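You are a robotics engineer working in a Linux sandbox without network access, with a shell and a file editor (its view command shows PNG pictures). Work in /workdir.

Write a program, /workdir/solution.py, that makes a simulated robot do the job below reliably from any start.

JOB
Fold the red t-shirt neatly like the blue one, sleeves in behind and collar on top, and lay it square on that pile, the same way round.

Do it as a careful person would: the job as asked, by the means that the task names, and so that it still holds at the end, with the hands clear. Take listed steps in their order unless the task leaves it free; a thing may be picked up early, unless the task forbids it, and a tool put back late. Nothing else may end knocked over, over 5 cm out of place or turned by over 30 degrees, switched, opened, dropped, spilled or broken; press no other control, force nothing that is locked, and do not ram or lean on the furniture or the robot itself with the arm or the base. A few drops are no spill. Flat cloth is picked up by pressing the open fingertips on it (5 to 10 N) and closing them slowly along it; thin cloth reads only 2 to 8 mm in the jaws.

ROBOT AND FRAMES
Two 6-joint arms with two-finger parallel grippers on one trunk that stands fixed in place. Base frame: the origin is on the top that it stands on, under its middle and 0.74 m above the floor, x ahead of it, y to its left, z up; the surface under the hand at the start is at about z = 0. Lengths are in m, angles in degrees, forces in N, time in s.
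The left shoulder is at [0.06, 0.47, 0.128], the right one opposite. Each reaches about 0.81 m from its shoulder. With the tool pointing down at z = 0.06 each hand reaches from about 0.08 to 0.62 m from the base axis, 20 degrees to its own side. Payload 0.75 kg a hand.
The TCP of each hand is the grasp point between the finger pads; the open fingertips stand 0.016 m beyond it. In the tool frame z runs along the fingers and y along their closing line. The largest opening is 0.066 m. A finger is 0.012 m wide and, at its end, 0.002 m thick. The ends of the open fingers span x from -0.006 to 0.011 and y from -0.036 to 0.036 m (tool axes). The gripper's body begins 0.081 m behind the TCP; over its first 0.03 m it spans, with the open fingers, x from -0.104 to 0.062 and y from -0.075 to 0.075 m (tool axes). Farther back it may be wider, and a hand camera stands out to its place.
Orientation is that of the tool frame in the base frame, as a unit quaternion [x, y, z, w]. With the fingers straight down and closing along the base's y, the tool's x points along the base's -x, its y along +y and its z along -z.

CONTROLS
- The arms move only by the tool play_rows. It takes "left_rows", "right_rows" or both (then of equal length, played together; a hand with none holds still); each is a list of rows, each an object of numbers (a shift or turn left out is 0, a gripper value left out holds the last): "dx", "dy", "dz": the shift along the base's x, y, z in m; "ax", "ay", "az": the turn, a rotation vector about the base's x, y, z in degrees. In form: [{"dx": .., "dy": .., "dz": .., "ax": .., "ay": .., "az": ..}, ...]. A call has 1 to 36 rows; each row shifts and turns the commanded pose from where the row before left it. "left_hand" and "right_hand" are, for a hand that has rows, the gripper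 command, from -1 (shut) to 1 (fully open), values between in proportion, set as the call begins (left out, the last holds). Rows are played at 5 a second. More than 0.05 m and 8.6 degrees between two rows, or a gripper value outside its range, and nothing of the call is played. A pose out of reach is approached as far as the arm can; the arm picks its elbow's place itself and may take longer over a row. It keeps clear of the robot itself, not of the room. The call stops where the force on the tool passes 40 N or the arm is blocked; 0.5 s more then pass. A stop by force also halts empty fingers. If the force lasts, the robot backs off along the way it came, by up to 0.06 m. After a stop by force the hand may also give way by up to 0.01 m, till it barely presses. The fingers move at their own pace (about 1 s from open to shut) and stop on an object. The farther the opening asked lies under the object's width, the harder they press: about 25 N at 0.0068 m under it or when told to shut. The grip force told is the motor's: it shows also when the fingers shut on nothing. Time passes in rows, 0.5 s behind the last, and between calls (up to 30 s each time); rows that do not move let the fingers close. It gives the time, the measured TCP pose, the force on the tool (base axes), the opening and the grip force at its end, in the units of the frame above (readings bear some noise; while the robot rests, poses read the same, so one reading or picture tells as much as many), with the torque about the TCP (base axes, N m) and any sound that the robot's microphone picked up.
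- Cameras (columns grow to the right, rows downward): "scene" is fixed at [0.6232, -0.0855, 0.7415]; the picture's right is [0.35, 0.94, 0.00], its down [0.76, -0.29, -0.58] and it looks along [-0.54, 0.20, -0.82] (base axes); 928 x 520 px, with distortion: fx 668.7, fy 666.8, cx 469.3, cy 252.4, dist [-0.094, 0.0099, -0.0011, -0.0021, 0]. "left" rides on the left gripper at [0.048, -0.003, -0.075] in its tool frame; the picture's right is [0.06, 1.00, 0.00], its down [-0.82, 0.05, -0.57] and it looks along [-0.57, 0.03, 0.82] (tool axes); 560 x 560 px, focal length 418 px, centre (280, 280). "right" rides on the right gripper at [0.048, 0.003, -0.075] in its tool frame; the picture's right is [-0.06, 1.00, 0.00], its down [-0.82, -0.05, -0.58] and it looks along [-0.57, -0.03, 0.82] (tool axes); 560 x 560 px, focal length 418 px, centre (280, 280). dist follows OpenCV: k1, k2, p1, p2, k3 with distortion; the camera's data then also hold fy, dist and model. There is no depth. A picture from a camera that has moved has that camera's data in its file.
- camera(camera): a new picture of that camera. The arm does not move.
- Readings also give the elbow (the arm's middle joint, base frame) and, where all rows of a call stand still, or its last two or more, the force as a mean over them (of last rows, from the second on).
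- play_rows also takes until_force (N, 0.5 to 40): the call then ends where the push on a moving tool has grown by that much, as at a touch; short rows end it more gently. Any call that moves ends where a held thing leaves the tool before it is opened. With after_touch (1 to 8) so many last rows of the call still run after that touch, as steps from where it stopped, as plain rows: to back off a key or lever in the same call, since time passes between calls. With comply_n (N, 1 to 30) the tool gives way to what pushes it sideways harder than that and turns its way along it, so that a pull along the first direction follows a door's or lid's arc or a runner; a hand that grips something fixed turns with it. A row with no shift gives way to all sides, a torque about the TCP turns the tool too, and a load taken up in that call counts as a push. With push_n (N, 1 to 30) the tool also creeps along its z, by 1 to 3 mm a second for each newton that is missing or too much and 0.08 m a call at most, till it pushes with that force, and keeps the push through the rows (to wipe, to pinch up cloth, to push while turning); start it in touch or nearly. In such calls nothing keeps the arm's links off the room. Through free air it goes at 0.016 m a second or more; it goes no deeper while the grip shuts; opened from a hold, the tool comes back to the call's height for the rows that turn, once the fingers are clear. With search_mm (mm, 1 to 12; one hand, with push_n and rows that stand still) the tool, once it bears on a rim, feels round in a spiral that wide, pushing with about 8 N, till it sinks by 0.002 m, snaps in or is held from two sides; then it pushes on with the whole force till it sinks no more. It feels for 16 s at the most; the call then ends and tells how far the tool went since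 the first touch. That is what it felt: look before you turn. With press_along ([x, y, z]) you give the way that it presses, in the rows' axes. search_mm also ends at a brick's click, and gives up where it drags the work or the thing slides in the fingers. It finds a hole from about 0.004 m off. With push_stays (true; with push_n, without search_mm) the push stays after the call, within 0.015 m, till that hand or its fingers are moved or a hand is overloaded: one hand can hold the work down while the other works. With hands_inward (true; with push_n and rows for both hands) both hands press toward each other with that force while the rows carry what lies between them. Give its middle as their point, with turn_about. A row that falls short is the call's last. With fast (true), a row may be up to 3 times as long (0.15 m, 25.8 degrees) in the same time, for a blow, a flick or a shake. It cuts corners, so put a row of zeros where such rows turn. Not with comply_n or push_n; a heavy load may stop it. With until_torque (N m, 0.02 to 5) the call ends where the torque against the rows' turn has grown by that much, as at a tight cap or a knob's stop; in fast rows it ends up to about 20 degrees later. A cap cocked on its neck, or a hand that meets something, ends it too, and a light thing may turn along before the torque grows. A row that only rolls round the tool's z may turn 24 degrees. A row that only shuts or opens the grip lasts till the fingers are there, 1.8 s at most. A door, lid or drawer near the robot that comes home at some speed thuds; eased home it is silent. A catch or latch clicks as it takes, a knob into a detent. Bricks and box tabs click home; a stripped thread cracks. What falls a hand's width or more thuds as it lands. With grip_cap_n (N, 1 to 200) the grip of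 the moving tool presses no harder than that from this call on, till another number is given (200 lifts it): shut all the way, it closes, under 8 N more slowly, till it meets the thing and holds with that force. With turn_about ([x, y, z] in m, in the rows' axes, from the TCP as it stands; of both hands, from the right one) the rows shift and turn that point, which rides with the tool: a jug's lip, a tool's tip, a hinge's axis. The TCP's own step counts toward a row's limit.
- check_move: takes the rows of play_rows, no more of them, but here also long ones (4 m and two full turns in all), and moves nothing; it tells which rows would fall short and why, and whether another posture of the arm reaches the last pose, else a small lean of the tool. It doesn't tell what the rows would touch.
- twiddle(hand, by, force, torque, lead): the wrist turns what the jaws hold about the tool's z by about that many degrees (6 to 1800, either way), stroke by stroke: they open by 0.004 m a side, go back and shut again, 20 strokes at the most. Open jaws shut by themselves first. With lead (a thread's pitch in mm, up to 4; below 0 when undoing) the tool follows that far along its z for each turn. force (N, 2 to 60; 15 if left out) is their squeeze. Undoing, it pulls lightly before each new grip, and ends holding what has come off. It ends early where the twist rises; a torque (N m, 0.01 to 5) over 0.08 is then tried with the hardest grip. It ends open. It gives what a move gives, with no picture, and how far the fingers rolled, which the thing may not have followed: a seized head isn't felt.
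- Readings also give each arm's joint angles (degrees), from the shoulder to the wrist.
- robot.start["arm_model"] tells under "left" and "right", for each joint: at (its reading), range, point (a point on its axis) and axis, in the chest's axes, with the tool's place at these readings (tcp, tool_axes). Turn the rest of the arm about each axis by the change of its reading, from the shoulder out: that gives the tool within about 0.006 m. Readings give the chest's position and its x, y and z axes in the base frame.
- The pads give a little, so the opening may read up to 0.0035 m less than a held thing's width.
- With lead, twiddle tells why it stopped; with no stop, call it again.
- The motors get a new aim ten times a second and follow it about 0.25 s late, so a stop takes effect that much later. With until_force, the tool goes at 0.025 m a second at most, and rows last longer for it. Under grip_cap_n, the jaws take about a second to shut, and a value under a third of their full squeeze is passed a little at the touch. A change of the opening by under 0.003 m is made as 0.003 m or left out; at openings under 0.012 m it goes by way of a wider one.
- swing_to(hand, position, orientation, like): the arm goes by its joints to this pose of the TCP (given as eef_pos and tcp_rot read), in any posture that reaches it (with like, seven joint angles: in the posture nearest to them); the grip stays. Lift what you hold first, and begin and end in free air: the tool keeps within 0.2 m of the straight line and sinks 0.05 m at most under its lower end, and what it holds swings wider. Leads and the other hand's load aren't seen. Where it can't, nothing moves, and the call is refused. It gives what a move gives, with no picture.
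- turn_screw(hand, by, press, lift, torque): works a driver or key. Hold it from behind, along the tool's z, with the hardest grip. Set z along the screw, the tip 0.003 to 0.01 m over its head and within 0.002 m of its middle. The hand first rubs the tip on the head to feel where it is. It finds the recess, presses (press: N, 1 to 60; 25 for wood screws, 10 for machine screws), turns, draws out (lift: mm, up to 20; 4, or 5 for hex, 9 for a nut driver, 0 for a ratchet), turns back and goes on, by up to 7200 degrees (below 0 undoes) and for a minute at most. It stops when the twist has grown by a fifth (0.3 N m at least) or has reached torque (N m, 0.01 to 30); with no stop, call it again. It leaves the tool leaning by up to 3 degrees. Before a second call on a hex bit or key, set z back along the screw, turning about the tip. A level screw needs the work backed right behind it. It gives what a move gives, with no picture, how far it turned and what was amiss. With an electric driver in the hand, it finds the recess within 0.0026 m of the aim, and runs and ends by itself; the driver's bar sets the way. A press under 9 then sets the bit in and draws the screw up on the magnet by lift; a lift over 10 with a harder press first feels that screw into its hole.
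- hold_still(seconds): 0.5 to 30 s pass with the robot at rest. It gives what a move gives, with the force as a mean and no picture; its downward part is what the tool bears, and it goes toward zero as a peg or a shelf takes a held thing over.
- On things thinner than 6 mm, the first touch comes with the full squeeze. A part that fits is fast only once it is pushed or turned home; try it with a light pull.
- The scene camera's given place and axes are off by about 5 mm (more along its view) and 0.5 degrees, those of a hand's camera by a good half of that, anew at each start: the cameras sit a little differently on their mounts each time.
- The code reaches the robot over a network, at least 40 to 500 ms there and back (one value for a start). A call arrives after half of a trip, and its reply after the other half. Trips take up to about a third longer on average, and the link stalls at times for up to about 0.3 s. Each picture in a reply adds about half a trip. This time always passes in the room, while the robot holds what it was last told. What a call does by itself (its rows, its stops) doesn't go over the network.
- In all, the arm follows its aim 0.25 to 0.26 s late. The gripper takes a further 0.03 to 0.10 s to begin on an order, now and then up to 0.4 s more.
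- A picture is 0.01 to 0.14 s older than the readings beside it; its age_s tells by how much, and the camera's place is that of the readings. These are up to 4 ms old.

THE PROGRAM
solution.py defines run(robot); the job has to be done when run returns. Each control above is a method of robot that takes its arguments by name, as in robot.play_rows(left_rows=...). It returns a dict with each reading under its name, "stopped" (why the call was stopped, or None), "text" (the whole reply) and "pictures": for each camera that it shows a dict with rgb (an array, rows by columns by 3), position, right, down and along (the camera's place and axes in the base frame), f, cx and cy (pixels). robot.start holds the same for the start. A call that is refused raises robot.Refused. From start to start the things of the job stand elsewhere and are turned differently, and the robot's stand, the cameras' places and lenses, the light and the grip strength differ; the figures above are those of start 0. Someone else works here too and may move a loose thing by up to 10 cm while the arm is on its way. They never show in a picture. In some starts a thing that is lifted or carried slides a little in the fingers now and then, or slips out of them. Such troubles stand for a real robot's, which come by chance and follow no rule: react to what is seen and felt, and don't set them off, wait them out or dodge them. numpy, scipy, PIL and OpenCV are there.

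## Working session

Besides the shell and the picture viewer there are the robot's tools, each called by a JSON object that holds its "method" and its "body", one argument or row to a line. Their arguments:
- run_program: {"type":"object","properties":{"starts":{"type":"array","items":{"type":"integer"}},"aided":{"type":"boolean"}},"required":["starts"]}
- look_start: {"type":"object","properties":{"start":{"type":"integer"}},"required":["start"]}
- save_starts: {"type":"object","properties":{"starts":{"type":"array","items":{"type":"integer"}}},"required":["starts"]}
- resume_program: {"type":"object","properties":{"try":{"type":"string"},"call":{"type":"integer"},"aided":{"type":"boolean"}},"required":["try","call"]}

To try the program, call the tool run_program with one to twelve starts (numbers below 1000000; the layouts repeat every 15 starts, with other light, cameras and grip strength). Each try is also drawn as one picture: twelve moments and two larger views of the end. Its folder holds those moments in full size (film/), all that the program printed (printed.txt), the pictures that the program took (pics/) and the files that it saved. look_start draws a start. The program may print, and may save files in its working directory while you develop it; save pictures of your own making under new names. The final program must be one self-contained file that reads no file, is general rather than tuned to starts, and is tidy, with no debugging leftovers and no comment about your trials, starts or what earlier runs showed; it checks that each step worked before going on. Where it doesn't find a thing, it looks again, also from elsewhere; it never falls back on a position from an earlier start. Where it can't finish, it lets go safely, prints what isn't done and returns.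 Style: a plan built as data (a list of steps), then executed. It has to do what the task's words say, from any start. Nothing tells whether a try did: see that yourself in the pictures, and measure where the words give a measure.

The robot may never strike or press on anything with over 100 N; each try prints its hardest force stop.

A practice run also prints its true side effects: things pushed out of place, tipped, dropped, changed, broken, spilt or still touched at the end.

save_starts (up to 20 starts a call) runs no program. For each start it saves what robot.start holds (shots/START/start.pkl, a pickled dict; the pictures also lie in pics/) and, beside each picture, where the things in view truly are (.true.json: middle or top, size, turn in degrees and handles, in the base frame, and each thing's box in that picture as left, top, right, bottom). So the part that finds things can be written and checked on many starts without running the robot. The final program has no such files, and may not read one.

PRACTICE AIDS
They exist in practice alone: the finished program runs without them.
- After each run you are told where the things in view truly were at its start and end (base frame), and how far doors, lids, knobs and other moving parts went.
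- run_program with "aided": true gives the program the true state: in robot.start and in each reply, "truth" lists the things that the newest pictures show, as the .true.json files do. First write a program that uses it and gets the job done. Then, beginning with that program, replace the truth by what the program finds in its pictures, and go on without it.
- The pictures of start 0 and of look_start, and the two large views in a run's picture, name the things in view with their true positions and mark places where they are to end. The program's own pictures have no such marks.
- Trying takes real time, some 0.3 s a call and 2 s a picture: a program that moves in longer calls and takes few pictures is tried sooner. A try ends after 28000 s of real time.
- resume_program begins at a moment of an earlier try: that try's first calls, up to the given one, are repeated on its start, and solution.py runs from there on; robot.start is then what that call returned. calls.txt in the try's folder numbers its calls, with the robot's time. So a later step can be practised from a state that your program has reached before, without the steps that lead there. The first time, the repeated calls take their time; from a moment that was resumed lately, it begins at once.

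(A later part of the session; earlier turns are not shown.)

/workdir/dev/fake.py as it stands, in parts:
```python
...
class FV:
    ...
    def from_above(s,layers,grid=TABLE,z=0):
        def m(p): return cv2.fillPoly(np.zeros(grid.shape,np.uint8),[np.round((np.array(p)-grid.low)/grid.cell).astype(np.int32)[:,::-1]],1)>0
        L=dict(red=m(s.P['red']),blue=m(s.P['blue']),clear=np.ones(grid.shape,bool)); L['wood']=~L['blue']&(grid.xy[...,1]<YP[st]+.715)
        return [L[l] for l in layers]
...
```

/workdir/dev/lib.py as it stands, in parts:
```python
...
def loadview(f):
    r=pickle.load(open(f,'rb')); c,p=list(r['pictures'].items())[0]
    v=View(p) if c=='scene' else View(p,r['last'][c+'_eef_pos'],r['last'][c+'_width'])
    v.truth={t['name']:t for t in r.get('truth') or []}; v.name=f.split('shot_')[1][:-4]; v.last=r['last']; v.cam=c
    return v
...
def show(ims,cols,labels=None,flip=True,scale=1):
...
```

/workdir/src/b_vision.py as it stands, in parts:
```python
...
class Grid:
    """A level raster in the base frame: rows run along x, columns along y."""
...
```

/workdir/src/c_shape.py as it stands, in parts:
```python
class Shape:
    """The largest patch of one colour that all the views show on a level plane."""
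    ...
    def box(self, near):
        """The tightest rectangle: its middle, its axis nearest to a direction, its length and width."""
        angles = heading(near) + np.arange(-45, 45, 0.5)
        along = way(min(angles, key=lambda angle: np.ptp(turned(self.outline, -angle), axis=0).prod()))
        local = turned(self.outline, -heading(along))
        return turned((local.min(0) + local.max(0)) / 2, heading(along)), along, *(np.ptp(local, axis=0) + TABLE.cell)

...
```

{"method": "run_program", "body": {
  "starts": [0,12,4,10,6,3,9,11,13,14],
  "aided": true
}}

```text
start 0: the program ran to its end; ended at 33 s after 17 calls; force stops 0; side effects: knit tee is still touched; picture: runs/009_start0/film.png
truly, at the start (base frame, m): red merino t-shirt middle [0.375, 0.013, 0.023], its own corners (two of the hem, then the upper outer ends) [[0.284, 0.019, 0.002], [0.335, -0.057, 0.015], [0.403, -0.087, 0.011], [0.37, 0.12, 0.001]], the middle of its top edge [0.468, -0.05, 0.015], 24% lying open; folded blue t-shirt middle [0.385, -0.384, 0.03], turned -89.0 degrees; yellow heddle shaft middle [0.352, 0.408, 0.047], turned -90.0 degrees; folded yellow t-shirt middle [0.391, -0.378, 0.01], turned -91.0 degrees; white raddle middle [0.387, 0.408, 0.047], turned -90.0 degrees; purple warp beam middle [0.289, 0.408, 0.016], turned -90.0 degrees; blue heddle shaft middle [0.422, 0.408, 0.047], turned -90.0 degrees; bare cloth beam middle [0.225, 0.408, 0.016], turned -90.0 degrees; red heddle shaft middle [0.457, 0.408, 0.047], turned -90.0 degrees; green heddle shaft middle [0.492, 0.408, 0.047], turned -90.0 degrees; black reed middle [0.527, 0.408, 0.047], turned -90.0 degrees
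truly, at the end (base frame, m): red merino t-shirt middle [0.5, 0.17, 0.193], its own corners (two of the hem, then the upper outer ends) [[0.458, 0.227, 0.107], [0.428, 0.163, 0.11], [0.595, 0.175, 0.075], [0.496, 0.19, 0.29]], the middle of its top edge [0.494, 0.198, 0.09], 14% lying open; folded blue t-shirt middle [0.385, -0.384, 0.03], turned -89.0 degrees; folded yellow t-shirt middle [0.391, -0.378, 0.01], turned -91.0 degrees; green heddle shaft middle [0.492, 0.408, 0.047], turned -90.0 degrees; black reed middle [0.527, 0.408, 0.047], turned -90.0 degrees; red heddle shaft middle [0.457, 0.408, 0.047], turned -90.0 degrees; white raddle middle [0.387, 0.408, 0.047], turned -90.0 degrees; yellow heddle shaft middle [0.352, 0.408, 0.047], turned -90.0 degrees; purple warp beam middle [0.289, 0.408, 0.016], turned -90.0 degrees
FAIL spread Trouble('stopped in row 14 (right hand): the held thing left the tool; the commanded pose is now the

start 12: the program ran to its end; ended at 197 s after 99 calls; force stops 1, the hardest at 40 N; side effects: knit pile was pushed out of place; knit pile is still touched; picture: runs/009_start12/film.png
truly, at the start (base frame, m): red merino t-shirt middle [0.321, 0.032, 0.023], its own corners (two of the hem, then the upper outer ends) [[0.232, 0.015, 0.002], [0.3, -0.046, 0.015], [0.374, -0.058, 0.011], [0.29, 0.135, 0.001]], the middle of its top edge [0.427, -0.006, 0.015], 24% lying open; folded blue t-shirt middle [0.385, -0.384, 0.03], turned -89.0 degrees; folded yellow t-shirt middle [0.391, -0.379, 0.01], turned -91.0 degrees; blue heddle shaft middle [0.423, 0.408, 0.047], turned -90.0 degrees; black reed middle [0.528, 0.408, 0.047], turned -90.0 degrees
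truly, at the end (base frame, m): red merino t-shirt middle [0.529, -0.071, 0.015], its own corners (two of the hem, then the upper outer ends) [[0.604, -0.04, 0.008], [0.576, -0.12, 0.009], [0.596, -0.073, 0.009], [0.573, -0.092, 0.009]], the middle of its top edge [0.627, -0.085, 0.002], 27% lying open; folded yellow t-shirt middle [0.369, -0.169, 0.01], turned -104.0 degrees; folded blue t-shirt middle [0.36, -0.141, 0.03], turned -99.0 degrees; yellow heddle shaft middle [0.353, 0.408, 0.047], turned -90.0 degrees; purple spool middle [0.24, -0.565, 0.011], turned -90.0 degrees; white raddle middle [0.388, 0.408, 0.047], turned -90.0 degrees; blue heddle shaft middle [0.423, 0.408, 0.047], turned -90.0 degrees; purple warp beam middle [0.289, 0.408, 0.016], turned -90.0 degrees; red heddle shaft middle [0.458, 0.408, 0.047], turned -90.0 degrees; bare cloth beam middle [0.225, 0.408, 0.016], turned -90.0 degrees; green heddle shaft middle [0.493, 0.408, 0.047], turned -90.0 degrees; black reed middle [0.528, 0.408, 0.047], turned -90.0 degrees; blue spool middle [0.24, -0.64, 0.011], turned -90.0 degrees
truly, parts that move: mailer left back ear turns from 90 (shut) to 0 (open) degrees: 0 at the start, 0 to 0 on the way, 0 at the end; mailer left side turns from 90 (shut) to 0 (open) degrees: 0 at the start, 0 to 0 on the way, 0 at the end; mailer left lid wing turns from 90 (shut) to 0 (open) degrees: 0 at the start, 0 to 0 on the way, 0 at the end; mailer left front ear turns from 90 (shut) to 0 (open) degrees: -0 at the start, -0 to -0 on the way, -0 at the end; mailer lid flap turns from 90 (shut) to 0 (open) degrees: 0 at the start, 0 to 0 on the way, 0 at the end; mailer lid turns from 90 (shut) to 0 (open) degrees: -0 at the start, -0 to -0 on the way, -0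 at the end; mailer back wall turns from 90 (shut) to 0 (open) degrees: -0 at the start, -0 to -0 on the way, -0 at the end
FAIL fetch_pile Trouble('stopped in row 6 (right hand): the force on the tool passed its limit at 40 N (the readings

start 4: the program ran to its end; ended at 293 s after 147 calls; force stops 0; side effects: knit pile was pushed out of place; picture: runs/009_start4/film.png
truly, at the start (base frame, m): red merino t-shirt middle [0.413, -0.039, 0.023], its own corners (two of the hem, then the upper outer ends) [[0.322, -0.027, 0.002], [0.368, -0.106, 0.015], [0.435, -0.141, 0.011], [0.414, 0.069, 0.001]], the middle of its top edge [0.502, -0.107, 0.015], 24% lying open; yellow heddle shaft middle [0.352, 0.358, 0.047], turned -90.0 degrees; white raddle middle [0.387, 0.358, 0.047], turned -90.0 degrees; blue heddle shaft middle [0.422, 0.358, 0.047], turned -90.0 degrees; purple warp beam middle [0.289, 0.358, 0.016], turned -90.0 degrees; red heddle shaft middle [0.457, 0.358, 0.047], turned -90.0 degrees; green heddle shaft middle [0.492, 0.358, 0.047], turned -90.0 degrees; bare cloth beam middle [0.225, 0.358, 0.016], turned -90.0 degrees; folded blue t-shirt middle [0.385, -0.434, 0.03], turned -89.0 degrees; black reed middle [0.527, 0.358, 0.047], turned -90.0 degrees; folded yellow t-shirt middle [0.391, -0.428, 0.01], turned -91.0 degrees
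truly, at the end (base frame, m): red merino t-shirt middle [0.368, -0.437, 0.054], its own corners (two of the hem, then the upper outer ends) [[0.441, -0.389, 0.062], [0.457, -0.475, 0.034], [0.424, -0.454, 0.051], [0.402, -0.438, 0.049]], the middle of its top edge [0.46, -0.433, 0.043], 27% lying open; yellow heddle shaft middle [0.352, 0.358, 0.047], turned -90.0 degrees; white raddle middle [0.387, 0.358, 0.047], turned -90.0 degrees; blue heddle shaft middle [0.422, 0.358, 0.047], turned -90.0 degrees; purple warp beam middle [0.289, 0.358, 0.016], turned -90.0 degrees; red heddle shaft middle [0.457, 0.358, 0.047], turned -90.0 degrees; bare cloth beam middle [0.225, 0.358, 0.016], turned -90.0 degrees; green heddle shaft middle [0.492, 0.358, 0.047], turned -90.0 degrees; black reed middle [0.527, 0.358, 0.047], turned -90.0 degrees; folded blue t-shirt middle [0.383, -0.425, 0.03], turned -89.0 degrees; folded yellow t-shirt middle [0.37, -0.338, 0.01], turned -83.0 degrees
truly, parts that move: mailer left lid wing turns from 90 (shut) to 0 (open) degrees: 0 at the start, 0 to 0 on the way, 0 at the end; mailer left back ear turns from 90 (shut) to 0 (open) degrees: 0 at the start, 0 to 0 on the way, 0 at the end; mailer left side turns from 90 (shut) to 0 (open) degrees: 0 at the start, 0 to 0 on the way, 0 at the end; mailer lid flap turns from 90 (shut) to 0 (open) degrees: 0 at the start, 0 to 0 on the way, 0 at the end; mailer lid turns from 90 (shut) to 0 (open) degrees: -0 at the start, -0 to -0 on the way, -0 at the end

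start 10: the program ran to its end; ended at 278 s after 138 calls; force stops 0; side effects: none; picture: runs/009_start10/film.png
truly, at the start (base frame, m): red merino t-shirt middle [0.402, -0.019, 0.023], its own corners (two of the hem, then the upper outer ends) [[0.316, -0.05, 0.002], [0.393, -0.099, 0.015], [0.468, -0.1, 0.011], [0.354, 0.077, 0.001]], the middle of its top edge [0.512, -0.039, 0.015], 24% lying open; folded blue t-shirt middle [0.385, -0.434, 0.03], turned -89.0 degrees; folded yellow t-shirt middle [0.391, -0.429, 0.01], turned -91.0 degrees; yellow heddle shaft middle [0.353, 0.358, 0.047], turned -90.0 degrees; white raddle middle [0.388, 0.358, 0.047], turned -90.0 degrees; blue heddle shaft middle [0.423, 0.358, 0.047], turned -90.0 degrees; red heddle shaft middle [0.458, 0.358, 0.047], turned -90.0 degrees; purple warp beam middle [0.289, 0.358, 0.016], turned -90.0 degrees; green heddle shaft middle [0.493, 0.358, 0.047], turned -90.0 degrees; bare cloth beam middle [0.225, 0.358, 0.016], turned -90.0 degrees; black reed middle [0.528, 0.358, 0.047], turned -90.0 degrees
truly, at the end (base frame, m): red merino t-shirt middle [0.361, -0.429, 0.048], its own corners (two of the hem, then the upper outer ends) [[0.485, -0.391, 0.043], [0.411, -0.525, 0.002], [0.389, -0.476, 0.046], [0.401, -0.415, 0.046]], the middle of its top edge [0.448, -0.427, 0.047], 36% lying open; yellow heddle shaft middle [0.353, 0.358, 0.047], turned -90.0 degrees; white raddle middle [0.388, 0.358, 0.047], turned -90.0 degrees; blue heddle shaft middle [0.423, 0.358, 0.047], turned -90.0 degrees; red heddle shaft middle [0.458, 0.358, 0.047], turned -90.0 degrees; purple warp beam middle [0.289, 0.358, 0.016], turned -90.0 degrees; bare cloth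 beam middle [0.225, 0.358, 0.016], turned -90.0 degrees; green heddle shaft middle [0.493, 0.358, 0.047], turned -90.0 degrees; black reed middle [0.528, 0.358, 0.047], turned -90.0 degrees; folded blue t-shirt middle [0.371, -0.438, 0.03], turned -91.0 degrees
truly, parts that move: mailer left lid wing turns from 90 (shut) to 0 (open) degrees: 0 at the start, 0 to 0 on the way, 0 at the end; mailer left back ear turns from 90 (shut) to 0 (open) degrees: 0 at the start, 0 to 0 on the way, 0 at the end; mailer left side turns from 90 (shut) to 0 (open) degrees: 0 at the start, 0 to 0 on the way, 0 at the end; mailer lid flap turns from 90 (shut) to 0 (open) degrees: 0 at the start, 0 to 0 on the way, 0 at the end; mailer lid turns from 90 (shut) to 0 (open) degrees: -0 at the start, -0 to -0 on the way, -0 at the end

start 6: the program ran to its end; ended at 300 s after 166 calls; force stops 0; side effects: none; picture: runs/009_start6/film.png
truly, at the start (base frame, m): red merino t-shirt middle [0.381, 0.16, 0.023], its own corners (two of the hem, then the upper outer ends) [[0.296, 0.126, 0.002], [0.375, 0.079, 0.015], [0.45, 0.082, 0.011], [0.33, 0.254, 0.001]], the middle of its top edge [0.492, 0.144, 0.015], 24% lying open; white raddle middle [0.388, 0.508, 0.047], turned -90.0 degrees; blue heddle shaft middle [0.423, 0.508, 0.047], turned -90.0 degrees; yellow heddle shaft middle [0.353, 0.508, 0.047], turned -90.0 degrees; red heddle shaft middle [0.458, 0.508, 0.047], turned -90.0 degrees; green heddle shaft middle [0.493, 0.508, 0.047], turned -90.0 degrees; black reed middle [0.528, 0.508, 0.047], turned -90.0 degrees; folded blue t-shirt middle [0.385, -0.284, 0.03], turned -89.0 degrees; bare cloth beam middle [0.225, 0.508, 0.016],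 turned -90.0 degrees; folded yellow t-shirt middle [0.391, -0.279, 0.01], turned -91.0 degrees
truly, at the end (base frame, m): red merino t-shirt middle [0.35, -0.276, 0.054], its own corners (two of the hem, then the upper outer ends) [[0.513, -0.275, 0.03], [0.338, -0.348, 0.049], [0.374, -0.334, 0.045], [0.354, -0.35, 0.049]], the middle of its top edge [0.329, -0.371, 0.044], 30% lying open; bare cloth beam middle [0.225, 0.508, 0.016], turned -90.0 degrees; folded blue t-shirt middle [0.393, -0.292, 0.03], turned -92.0 degrees; folded yellow t-shirt middle [0.384, -0.295, 0.01], turned -92.0 degrees
truly, parts that move: mailer left lid wing turns from 90 (shut) to 0 (open) degrees: 0 at the start, 0 to 0 on the way, 0 at the end; mailer left back ear turns from 90 (shut) to 0 (open) degrees: 0 at the start, 0 to 0 on the way, 0 at the end; mailer lid flap turns from 90 (shut) to 0 (open) degrees: 0 at the start, 0 to 0 on the way, 0 at the end; mailer left side turns from 90 (shut) to 0 (open) degrees: 0 at the start, 0 to 0 on the way, 0 at the end; mailer lid turns from 90 (shut) to 0 (open) degrees: -0 at the start, -0 to -0 on the way, -0 at the end; mailer back wall turns from 90 (shut) to 0 (open) degrees: -0 at the start, -0 to -0 on the way, -0 at the end; mailer left front ear turns from 90 (shut) to 0 (open) degrees: -0 at the start, -0 to -0 on the way, -0 at the end; mailer front wall turns from 90 (shut) to 0 (open) degrees: -0 at the start, -0 to -0 on the way, -0 at the end

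start 3: the program ran to its end; ended at 128 s after 59 calls; force stops 0; side effects: loom raddle is still touched; loom yellow is still touched; knit tee is still touched; picture: runs/009_start3/film.png
truly, at the start (base frame, m): red merino t-shirt middle [0.357, -0.228, 0.023], its own corners (two of the hem, then the upper outer ends) [[0.269, -0.251, 0.002], [0.341, -0.307, 0.015], [0.415, -0.315, 0.011], [0.319, -0.128, 0.001]], the middle of its top edge [0.465, -0.259, 0.015], 24% lying open; yellow heddle shaft middle [0.352, 0.208, 0.047], turned -90.0 degrees; purple warp beam middle [0.289, 0.208, 0.016], turned -90.0 degrees; white raddle middle [0.387, 0.208, 0.047], turned -90.0 degrees; bare cloth beam middle [0.225, 0.208, 0.016], turned -90.0 degrees; blue heddle shaft middle [0.422, 0.208, 0.047], turned -90.0 degrees; folded blue t-shirt middle [0.385, -0.584, 0.03], turned -89.0 degrees; red heddle shaft middle [0.457, 0.208, 0.047], turned -90.0 degrees; folded yellow t-shirt middle [0.391, -0.578, 0.01], turned -91.0 degrees; green heddle shaft middle [0.492, 0.208, 0.047], turned -90.0 degrees; black reed middle [0.527, 0.208, 0.047], turned -90.0 degrees
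truly, at the end (base frame, m): red merino t-shirt middle [0.307, -0.044, 0.006], its own corners (two of the hem, then the upper outer ends) [[0.261, -0.247, 0.002], [0.404, -0.233, 0.01], [0.494, 0.055, 0.013], [0.324, 0.05, 0.001]], the middle of its top edge [0.282, 0.127, 0.002], 69% lying open; white raddle middle [0.383, 0.208, 0.048], turned -90.0 degrees; yellow heddle shaft middle [0.357, 0.211, 0.048], turned -90.0 degrees; blue heddle shaft middle [0.422, 0.208, 0.047], turned -90.0 degrees; purple warp beam middle [0.289, 0.208, 0.016], turned -90.0 degrees; red heddle shaft middle [0.457, 0.208, 0.047], turned -90.0 degrees; green heddle shaft middle [0.492, 0.208, 0.047], turned -90.0 degrees; bare cloth beam middle [0.228, 0.209, 0.016], turned -85.0 degrees; black reed middle [0.527, 0.208, 0.047], turned -90.0 degrees; folded yellow t-shirt middle [0.391, -0.578, 0.01], turned -91.0 degrees; folded blue t-shirt middle [0.385, -0.584, 0.03], turned -89.0 degrees
FAIL fold_second_side Trouble('a pinch caught no cloth')

start 9: the program ran to its end; ended at 269 s after 133 calls; force stops 1, the hardest at 40 N; side effects: knit pile was pushed out of place; knit pile was pushed out of place; knit pile is still touched; picture: runs/009_start9/film.png
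truly, at the start (base frame, m): red merino t-shirt middle [0.337, -0.166, 0.023], its own corners (two of the hem, then the upper outer ends) [[0.26, -0.213, 0.002], [0.345, -0.246, 0.015], [0.418, -0.232, 0.011], [0.272, -0.081, 0.001]], the middle of its top edge [0.45, -0.163, 0.015], 24% lying open; red heddle shaft middle [0.407, 0.258, 0.047], turned -90.0 degrees; blue heddle shaft middle [0.372, 0.258, 0.047], turned -90.0 degrees; green heddle shaft middle [0.442, 0.258, 0.047], turned -90.0 degrees; white raddle middle [0.337, 0.258, 0.047], turned -90.0 degrees; black reed middle [0.477, 0.258, 0.047], turned -90.0 degrees; yellow heddle shaft middle [0.302, 0.258, 0.047], turned -90.0 degrees; folded blue t-shirt middle [0.335, -0.534, 0.03], turned -89.0 degrees; folded yellow t-shirt middle [0.341, -0.528, 0.01], turned -91.0 degrees; purple warp beam middle [0.239, 0.258, 0.016], turned -90.0 degrees; bare cloth beam middle [0.175, 0.258, 0.016], turned -90.0 degrees; purple spool middle [0.19, -0.715, 0.011], turned -90.0 degrees
truly, at the end (base frame, m): red merino t-shirt middle [0.337, -0.475, 0.051], its own corners (two of the hem, then the upper outer ends) [[0.418, -0.411, 0.047], [0.358, -0.545, 0.025], [0.392, -0.502, 0.033], [0.394, -0.485, 0.049]], the middle of its top edge [0.445, -0.465, 0.036], 32% lying open; folded yellow t-shirt middle [0.34, -0.35, 0.01], turned -91.0 degrees; folded blue t-shirt middle [0.34, -0.458, 0.026], turned -87.0 degrees; white raddle middle [0.337, 0.258, 0.047], turned -90.0 degrees; yellow heddle shaft middle [0.302, 0.258, 0.047], turned -90.0 degrees; blue heddle shaft middle [0.372, 0.258, 0.047], turned -90.0 degrees; red heddle shaft middle [0.407, 0.258, 0.047], turned -90.0 degrees; green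 heddle shaft middle [0.442, 0.258, 0.047], turned -90.0 degrees; black reed middle [0.477, 0.258, 0.047], turned -90.0 degrees; purple warp beam middle [0.239, 0.258, 0.016], turned -90.0 degrees; purple spool middle [0.19, -0.715, 0.011], turned -90.0 degrees; bare cloth beam middle [0.175, 0.258, 0.016], turned -90.0 degrees
truly, parts that move: mailer left lid wing turns from 90 (shut) to 0 (open) degrees: 0 at the start, 0 to 0 on the way, 0 at the end; mailer left back ear turns from 90 (shut) to 0 (open) degrees: 0 at the start, 0 to 0 on the way, 0 at the end; mailer left side turns from 90 (shut) to 0 (open) degrees: 0 at the start, 0 to 0 on the way, 0 at the end; mailer lid flap turns from 90 (shut) to 0 (open) degrees: 0 at the start, 0 to 0 on the way, 0 at the end; mailer lid turns from 90 (shut) to 0 (open) degrees: -0 at the start, -0 to -0 on the way, -0 at the end
FAIL return_pile Trouble('stopped in row 5 (right hand): the force on the tool passed its limit at 40 N (the readings

start 11: the program ran to its end; ended at 86 s after 44 calls; force stops 0; side effects: knit tee is still touched; picture: runs/009_start11/film.png
truly, at the start (base frame, m): red merino t-shirt middle [0.356, 0.22, 0.023], its own corners (two of the hem, then the upper outer ends) [[0.265, 0.213, 0.002], [0.326, 0.145, 0.015], [0.398, 0.125, 0.011], [0.336, 0.325, 0.001]], the middle of its top edge [0.457, 0.171, 0.015], 24% lying open; folded blue t-shirt middle [0.385, -0.184, 0.03], turned -89.0 degrees; folded yellow t-shirt middle [0.391, -0.178, 0.01], turned -91.0 degrees; yellow heddle shaft middle [0.352, 0.608, 0.047], turned -90.0 degrees; white raddle middle [0.387, 0.608, 0.047], turned -90.0 degrees; blue heddle shaft middle [0.422, 0.608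, 0.047], turned -90.0 degrees; red heddle shaft middle [0.457, 0.608, 0.047], turned -90.0 degrees; purple warp beam middle [0.289, 0.608, 0.016], turned -90.0 degrees; black reed middle [0.527, 0.608, 0.047], turned -90.0 degrees; purple spool middle [0.24, -0.365, 0.011], turned -90.0 degrees
truly, at the end (base frame, m): red merino t-shirt middle [0.34, 0.126, 0.007], its own corners (two of the hem, then the upper outer ends) [[0.142, 0.253, 0.022], [0.141, 0.022, 0.01], [0.461, 0.012, 0.019], [0.445, 0.253, 0.023]], the middle of its top edge [0.507, 0.124, 0.005], 82% lying open; folded yellow t-shirt middle [0.391, -0.178, 0.01], turned -91.0 degrees; folded blue t-shirt middle [0.385, -0.184, 0.03], turned -89.0 degrees; purple spool middle [0.24, -0.365, 0.011], turned -90.0 degrees
truly, parts that move: mailer left back ear turns from 90 (shut) to 0 (open) degrees: 0 at the start, 0 to 0 on the way, 0 at the end; mailer left side turns from 90 (shut) to 0 (open) degrees: 0 at the start, 0 to 0 on the way, 0 at the end
FAIL fold_first_side Trouble('a pinch caught no cloth')

start 13: the program ran to its end; ended at 230 s after 119 calls; force stops 0; side effects: knit pile was pushed out of place; knit tee is still touched; picture: runs/009_start13/film.png
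truly, at the start (base frame, m): red merino t-shirt middle [0.369, -0.148, 0.023], its own corners (two of the hem, then the upper outer ends) [[0.28, -0.131, 0.002], [0.321, -0.213, 0.015], [0.385, -0.251, 0.011], [0.378, -0.041, 0.001]], the middle of its top edge [0.454, -0.222, 0.015], 24% lying open; yellow heddle shaft middle [0.352, 0.308, 0.047], turned -90.0 degrees; white raddle middle [0.387, 0.308, 0.047], turned -90.0 degrees; blue heddle shaft middle [0.422, 0.308, 0.047], turned -90.0 degrees; purple warp beam middle [0.289, 0.308, 0.016], turned -90.0 degrees; green heddle shaft middle [0.492, 0.308, 0.047], turned -90.0 degrees; folded blue t-shirt middle [0.385, -0.484, 0.03], turned -89.0 degrees; folded yellow t-shirt middle [0.391, -0.478, 0.01], turned -91.0 degrees; black reed middle [0.527, 0.308, 0.047], turned -90.0 degrees
truly, at the end (base frame, m): red merino t-shirt middle [0.421, -0.107, 0.181], its own corners (two of the hem, then the upper outer ends) [[0.446, -0.096, 0.125], [0.377, -0.103, 0.069], [0.465, -0.089, 0.154], [0.439, -0.117, 0.141]], the middle of its top edge [0.502, -0.083, 0.125], 13% lying open; folded blue t-shirt middle [0.338, -0.125, 0.03], turned -101.0 degrees; folded yellow t-shirt middle [0.308, -0.129, 0.01], turned -87.0 degrees
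truly, parts that move: mailer left lid wing turns from 90 (shut) to 0 (open) degrees: 0 at the start, 0 to 0 on the way, 0 at the end; mailer left back ear turns from 90 (shut) to 0 (open) degrees: 0 at the start, 0 to 0 on the way, 0 at the end; mailer left side turns from 90 (shut) to 0 (open) degrees: 0 at the start, 0 to 0 on the way, 0 at the end; mailer lid flap turns from 90 (shut) to 0 (open) degrees: 0 at the start, 0 to 0 on the way, 0 at the end; mailer lid turns from 90 (shut) to 0 (open) degrees: -0 at the start, -0 to -0 on the way, -0 at the end; mailer back wall turns from 90 (shut) to 0 (open) degrees: -0 at the start, -0 to -0 on the way, -0 at the end; mailer left front ear turns from 90 (shut) to 0 (open) degrees: -0 at the start, -0 to -0 on the way, -0 at the end
FAIL lay_on_pile Trouble('the cloth slipped out')

start 14: the program ran to its end; ended at 80 s after 43 calls; force stops 0; side effects: knit tee is still touched; picture: runs/009_start14/film.png
truly, at the start (base frame, m): red merino t-shirt middle [0.296, -0.079, 0.023], its own corners (two of the hem, then the upper outer ends) [[0.207, -0.061, 0.002], [0.247, -0.143, 0.015], [0.312, -0.182, 0.011], [0.305, 0.028, 0.001]], the middle of its top edge [0.381, -0.153, 0.015], 24% lying open; folded blue t-shirt middle [0.385, -0.484, 0.03], turned -89.0 degrees; yellow heddle shaft middle [0.352, 0.308, 0.047], turned -90.0 degrees; white raddle middle [0.387, 0.308, 0.047], turned -90.0 degrees; folded yellow t-shirt middle [0.391, -0.478, 0.01], turned -91.0 degrees; blue heddle shaft middle [0.422, 0.308, 0.047], turned -90.0 degrees; red heddle shaft middle [0.457, 0.308, 0.047], turned -90.0 degrees; purple warp beam middle [0.289, 0.308, 0.016], turned -90.0 degrees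; green heddle shaft middle [0.492, 0.308, 0.047], turned -90.0 degrees; black reed middle [0.527, 0.308, 0.047], turned -90.0 degrees; purple spool middle [0.24, -0.665, 0.011], turned -90.0 degrees
truly, at the end (base frame, m): red merino t-shirt middle [0.328, -0.061, 0.004], its own corners (two of the hem, then the upper outer ends) [[0.134, 0.093, 0.013], [0.131, -0.188, 0.017], [0.44, -0.202, 0.02], [0.435, 0.133, 0.009]], the middle of its top edge [0.499, -0.075, 0.002], 93% lying open; red heddle shaft middle [0.457, 0.308, 0.047], turned -90.0 degrees; green heddle shaft middle [0.492, 0.308, 0.047], turned -90.0 degrees; black reed middle [0.527, 0.308, 0.047], turned -90.0 degrees
FAIL fold_first_side Trouble('a pinch caught no cloth')
```

```bash
cd /workdir/dev; python3 top.py 6 266 0.16 7:4:crosshang >/dev/null; python3 top.py 6 266 0.16 9:12,4,10,6,9,13:foldacross 9:12,4,10,6,9,13:slideaside; cp ../pics/m.png ../pics/a.png; python3 - <<'E'
from lib import *
ims=[];lab=[]
for s in (12,4,10,6,9,13):
    fs=sorted(glob.glob(f'/workdir/runs/009_start{s}/shot_*right_layonpile.pkl'))
    if not fs: ims.append(np.zeros((266,266,3))); lab.append(''); continue
    v=loadview(fs[-1]); S=Shape([v],'red',.053); c=S.box(X)[0]; g=Grid(c-.16,c+.16,.32/266); ims.append(v.from_above(('rgb',),g,.053)[0]); lab.append(f'{s} laid z%.3f'%v.truth['red merino t-shirt']['top_z'])
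show(ims,6,lab); cv2.imwrite('../pics/m.png',np.vstack([cv2.imread('../pics/a.png'),cv2.imread('../pics/m.png')]))
E
cd ..; for s in 12 4 10 6 9 13; do echo $s $(grep -hE "^\S+ \S+ (side1|strip|packet|laid) [\[(]" runs/009_start$s/log.txt | cut -d' ' -f3-); done; for s in 12 4 9; do grep -v truth runs/009_start$s/log.txt | grep -E '(fetch|return)pile #' | cut -c1-150 | sed 's/.*pile //' | grep -E " 0\.0[0-4][0-9 ]*\] "; echo; done
```

```text
12 side1 [ 0.197 -0.071] [-1. 0.017] 0.008 0.064 0.745 strip [ 0.293 -0.071] [-0.018 1. ] 0.387 0.181 collar off 0.004 0.801 packet [ 0.386 -0.064] [0.998 0.061] 0.202 0.191
4 side1 [ 0.206 -0.043] [-1. 0.017] 0.004 0.066 0.847 strip [ 0.304 -0.043] [0.025 1. ] 0.390 0.177 collar off 0.001 0.810 packet [ 0.386 -0.02 ] [ 0.999 -0.044] 0.202 0.190 laid [-0.021 -0.008] 8.000 0.196 0.196 0.839
10 side1 [ 0.202 -0.052] [-1. 0.] 0.004 0.084 0.702 strip [ 0.298 -0.05 ] [0. 1.] 0.390 0.190 collar off -0.001 0.645 packet [ 0.384 -0.025] [ 0.998 -0.061] 0.195 0.224 laid [-0.001 0.005] -11.500 0.197 0.249 0.820
6 side1 [0.198 0.056] [-1. 0.017] 0.003 0.056 0.743 strip [0.296 0.055] [ 0.001 -1. ] 0.392 0.162 collar off -0.009 0.724 packet [0.392 0.026] [ 0.999 -0.035] 0.208 0.206 laid [-0.036 0.016] 40.500 0.253 0.185 0.737
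9 side1 [ 0.196 -0.035] [-0.999 -0.05 ] 0.004 0.072 0.758 strip [ 0.286 -0.041] [-0.05 0.999] 0.380 0.183 collar off 0.003 0.738 packet [ 0.389 -0.039] [0.999 0.044] 0.206 0.196 laid [0.001 0.008] -4.500 0.213 0.202 0.844
13 side1 [ 0.203 -0.052] [-1. 0.017] 0.006 0.070 0.713 strip [ 0.292 -0.05 ] [0.008 1. ] 0.394 0.174 collar off 0.002 0.759 packet [ 0.387 -0.031] [ 1. -0.017] 0.207 0.188
#93 t189 r [ 0.417 -0.498  0.024] [90  0 24] e [0 1 0] F [0 0 2] w65.5 
#94 t190 r [ 0.417 -0.498  0.022] [90  0 24] e [ 0  0 -2] F [1 0 2] w65.5 
#95 t191 r [ 0.415 -0.483  0.02 ] [90 -1 24] e [-2 -1 -7] F [ 5 -2 -2] w65.5 
#96 t192 r [ 0.408 -0.443  0.028] [90  0 24] e [ 3 -2  1] F [ 5 -2 -1] w65.5 
#97 t194 r [ 0.37  -0.318  0.033] [89  2 24] e [ 6 -6  6] F [ 4 -4  8] w65.7 
#98 t196 r [ 0.349 -0.244  0.037] [88  2 24] e [ 13 -20  10] F [0 2 2] w65.5 stopped in row 6 (right hand): the force on the tool pas

#97 t201 r [ 0.41  -0.559  0.024] [90  0 24] e [0 0 0] F [2 0 2] w66.0 
#98 t202 r [ 0.41  -0.559  0.021] [90  0 24] e [-1  1 -3] F [-1  0  4] w66.0 
#99 t203 r [ 0.408 -0.549  0.021] [90  0 24] e [-2 -7 -5] F [ 4 -3  1] w66.0 
#100 t204 r [ 0.401 -0.498  0.025] [90  0 24] e [ 1  3 -1] F [ 4 -3 -2] w66.0 
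#101 t206 r [ 0.369 -0.371  0.027] [90  0 24] e [2 0 1] F [ 4 -2 -1] w66.0 
#102 t208 r [ 0.327 -0.228  0.027] [90  0 23] e [-3 -4  1] F [-3 -4  2] w66.0 
#125 t252 r [ 0.28  -0.016  0.028] [-83   4 -23] e [1 1 4] F [0 1 1] w65.5 
#126 t254 r [ 0.28  -0.016  0.024] [-83   4 -23] e [ 0  0 -4] F [-1  1  2] w65.5 
#127 t255 r [ 0.279 -0.016  0.019] [-83   3 -23] e [-1  0 -5] F [0 0 2] w65.5 
#128 t256 r [ 0.275 -0.03   0.018] [-83   3 -24] e [-6  5 -7] F [2 9 0] w65.5 
#129 t257 r [ 0.295 -0.078  0.021] [-84   2 -25] e [ 2 -4 -4] F [ 3  7 -1] w65.5 
#130 t259 r [ 0.332 -0.193  0.032] [-87   1 -23] e [0 6 8] F [2 6 1] w65.5 
#131 t261 r [ 0.378 -0.329  0.038] [-90   2 -23] e [ 6  3 13] F [ 1  6 17] w65.5 
#137 t272 r [ 0.239 -0.47   0.025] [  7 -18  -2] e [ 0 -1  1] F [2 0 3] w65.5 
#138 t273 r [ 0.239 -0.47   0.023] [  7 -18  -2] e [ 0  0 -2] F [0 2 1] w65.5 
#139 t274 r [ 0.253 -0.469  0.025] [  7 -13  -2] e [-3 -2 -2] F [ 2 -1 -2] w65.5 
#140 t275 r [ 0.274 -0.457  0.024] [ 4 -7  0] e [-6 -1 -3] F [-1 -1 -2] w65.5 

#97 t202 r [ 0.341 -0.654  0.024] [92  0 24] e [0 1 0] F [ 1 -1  2] w66.0 
#98 t204 r [ 0.341 -0.654  0.021] [92  0 24] e [ 0  0 -3] F [1 0 2] w66.0 
#99 t205 r [ 0.337 -0.639  0.02 ] [91 -1 24] e [-3 -2 -6] F [ 4 -3 -1] w66.0 
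#100 t206 r [ 0.338 -0.598  0.027] [91 -1 24] e [ 0 -1  1] F [ 3 -2 -2] w66.0 
#101 t208 r [ 0.328 -0.468  0.028] [91  0 24] e [ 0 -1  2] F [ 4 -3 -1] w66.0 
#102 t210 r [ 0.318 -0.338  0.029] [91  0 24] e [ 0 -1  3] F [-1 -1  2] w66.0 
#103 t212 r [ 0.308 -0.226  0.022] [90  0 24] e [-1 -2 -4] F [-2 -3  2] w66.0 
#125 t258 r [ 0.276 -0.012  0.028] [-81   4 -20] e [1 1 4] F [0 0 1] w65.9 
#126 t259 r [ 0.276 -0.011  0.024] [-81   4 -20] e [ 0  1 -4] F [0 1 2] w65.9 
#127 t261 r [ 0.276 -0.011  0.019] [-81   4 -20] e [ 0  0 -5] F [1 0 2] w65.9 
#128 t262 r [ 0.272 -0.026  0.014] [-80   4 -24] e [ -5   4 -10] F [ 3  7 -1] w65.9 
#129 t263 r [ 0.281 -0.071  0.023] [-81   3 -25] e [-2 -2 -1] F [ 2  7 -1] w65.9 
#130 t265 r [ 0.307 -0.198  0.034] [-85   3 -23] e [ 4  1 10] F [2 4 3] w65.9 
#131 t267 r [ 0.323 -0.313  0.034] [-85   4 -22] e [ 1 15 10] F [ 0 10 12] w65.9 
#132 t269 r [ 0.332 -0.355  0.035] [-85   4 -23] e [-4 74 10] F [ 0 -2  2] w65.8 stopped in row 5 (right hand): the force on the too
```

View /workdir/pics/m.png

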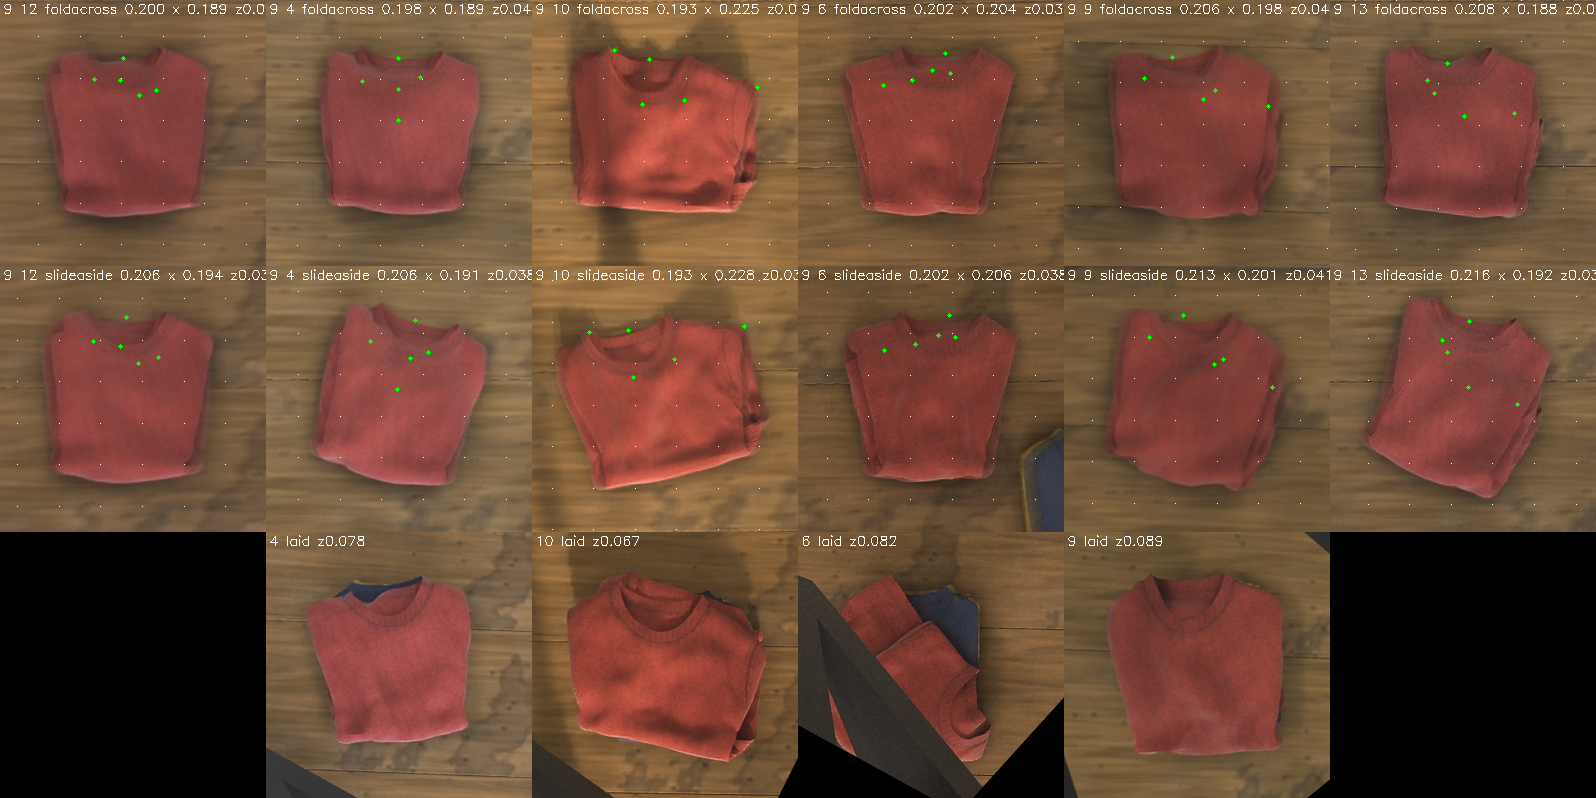

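```bash
cd /workdir; L(){ grep -v truth runs/009_start$1/log.txt | grep "$2 #" | cut -c1-175 | sed 's/^\S* \S* //' ; }; L 0 spread | tail -4; echo; L 3 foldfirstside | tail -9|head -6; echo; L 11 foldfirstside | tail -3; echo; L 14 foldfirstside | tail -3; echo; L 6 layonpile | head -10 | tail -6; cd dev; python3 top.py 4 400 0.27 9:3,11,14:layflat 9:10:layflat,foldfirstside,foldsecondside "9:0:=nearspread"
```

```text
#13 t22 l [0.362 0.112 0.02 ] [-77   6 -24] e [ 1 -2 -6] F [0 0 7] w45.2 r [ 0.406 -0.08   0.024] [103  -5  24] e [0 0 0] F [-2 -1  7] w44.7 
#14 t23 l [0.362 0.112 0.02 ] [-77   6 -24] e [0 0 0] F [0 1 8] w45.2 r [ 0.406 -0.08   0.024] [103  -5  24] e [0 0 0] F [-1 -2  7] w44.7 
#15 t29 l [0.359 0.11  0.019] [-78   5 -24] e [-3 -2 -1] F [-2  0  8] w4.6 r [ 0.407 -0.079  0.024] [103  -5  24] e [2 1 0] F [1 0 8] w3.8 
#16 t33 l [0.496 0.186 0.31 ] [-87   3 -31] e [  4   2 -10] F [ 1 -1 -1] w4.6 r [ 0.509 -0.268  0.31 ] [91  0 30] e [  1  -3 -10] F [1 1 0] w0.6 stopped in row 14

#41 t83 l [ 0.478 -0.047  0.025] [-183   45   -3] e [ 0 -2  1] F [-4  7  1] w35.6 r [ 0.156 -0.028  0.021] [-3  0  0] e [-1  0 -3] F [0 1 3] w35.6 
#42 t85 l [ 0.479 -0.049  0.02 ] [-183   45   -3] e [ 0 -2 -5] F [0 0 2] w35.6 r [ 0.157 -0.027  0.018] [-3  0  0] e [ 0  1 -4] F [ 0  0 10] w35.6 
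#43 t86 l [ 0.48  -0.05   0.017] [-182   46   -3] e [ 1 -1 -3] F [-2  2  5] w35.6 r [ 0.157 -0.027  0.017] [-3  0  0] e [0 0 0] F [0 0 9] w35.6 
#44 t92 l [ 0.479 -0.052  0.017] [-183   46   -4] e [-1 -2  0] F [0 1 4] w3.1 r [ 0.156 -0.027  0.018] [-3  0  0] e [0 0 0] F [0 0 8] w4.7 
#45 t99 l [0.538 0.103 0.361] [-89  33 -35] e [-2 -5 -9] F [-7  4 -4] w2.9 r [ 0.541 -0.229  0.359] [90 26 23] e [  1   0 -11] F [-7 -3 -6] w4.2 
#46 t103 l [0.213 0.111 0.035] [-90  16 -11] e [ 3  3 13] F [ 1 -1  2] w2.6 r [ 0.209 -0.229  0.032] [90 16 10] e [-1  1 10] F [1 1 2] w4.2 

#41 t79 l [0.159 0.061 0.018] [1 0 0] e [ 0 -1 -5] F [0 1 9] w36.1 r [0.482 0.069 0.021] [196  41  12] e [ 1  1 -6] F [2 2 2] w36.1 
#42 t80 l [0.159 0.061 0.018] [1 0 0] e [0 0 0] F [ 1 -1  9] w36.1 r [0.483 0.069 0.015] [196  41  12] e [ 1  0 -6] F [ 0 -2  4] w35.8 
#43 t86 l [0.159 0.062 0.017] [1 1 0] e [ 0  1 -1] F [ 1 -1  5] w2.8 r [0.482 0.07  0.013] [196  41  13] e [-1  1 -2] F [0 2 4] w0.0 

#40 t78 l [ 0.467 -0.003  0.028] [-184   24   -2] e [-1  0  4] F [ 0 -1  2] w36.0 r [0.155 0.019 0.025] [-4  0  0] e [-1 -1  1] F [1 1 1] w36.0 
#41 t79 l [ 0.467 -0.003  0.02 ] [-184   24   -2] e [ 0  0 -8] F [ 1 -1  2] w36.0 r [0.155 0.019 0.016] [-4  0  0] e [ 0  0 -9] F [0 0 2] w36.0 
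#42 t80 l [ 0.467 -0.003  0.019] [-184   24   -2] e [0 0 0] F [1 0 2] w3.0 r [0.155 0.019 0.015] [-4  0  0] e [ 0  0 -1] F [0 0 1] w0.0 

#125 t231 l [ 0.448 -0.033  0.024] [-90   0 -37] e [-5 -4 -1] F [ 1 -1  8] w7.0 r [ 0.457 -0.121  0.024] [90  1 37] e [ 3 -2  0] F [0 0 8] w8.6 
#126 t234 l [ 0.418 -0.082  0.261] [-88  10 -47] e [  3   2 -15] F [-4  5 -2] w7.0 r [ 0.421 -0.163  0.259] [92 -3 34] e [  2   0 -17] F [6 3 2] w8.2 
#127 t236 l [ 0.215 -0.091  0.08 ] [-87  24 -50] e [ 3  2 10] F [0 1 2] w7.0 r [ 0.214 -0.174  0.083] [93  9 34] e [-2 -2 14] F [ 1 -1  1] w8.2 
#128 t237 l [ 0.214 -0.091  0.079] [-87  23 -50] e [-1  0  0] F [0 0 0] w25.0 r [ 0.21  -0.178  0.077] [93  8 30] e [-4 -4 -6] F [-2 -4  0] w25.4 
#129 t238 l [ 0.163 -0.092  0.14 ] [-88  23 -48] e [ -2   1 -19] F [ 0  0 -3] w25.0 r [ 0.161 -0.18   0.151] [93  5 21] e [ 1  1 -5] F [ 0  0 -3] w25.4 
#130 t241 l [0.328 0.294 0.37 ] [ 0 12  1] e [-3 -6 20] F [-2  1 -3] w25.0 r [ 0.329 -0.293  0.356] [ 1 10 -1] e [-2  7  6] F [-3 -3 -4] w25.4 
```

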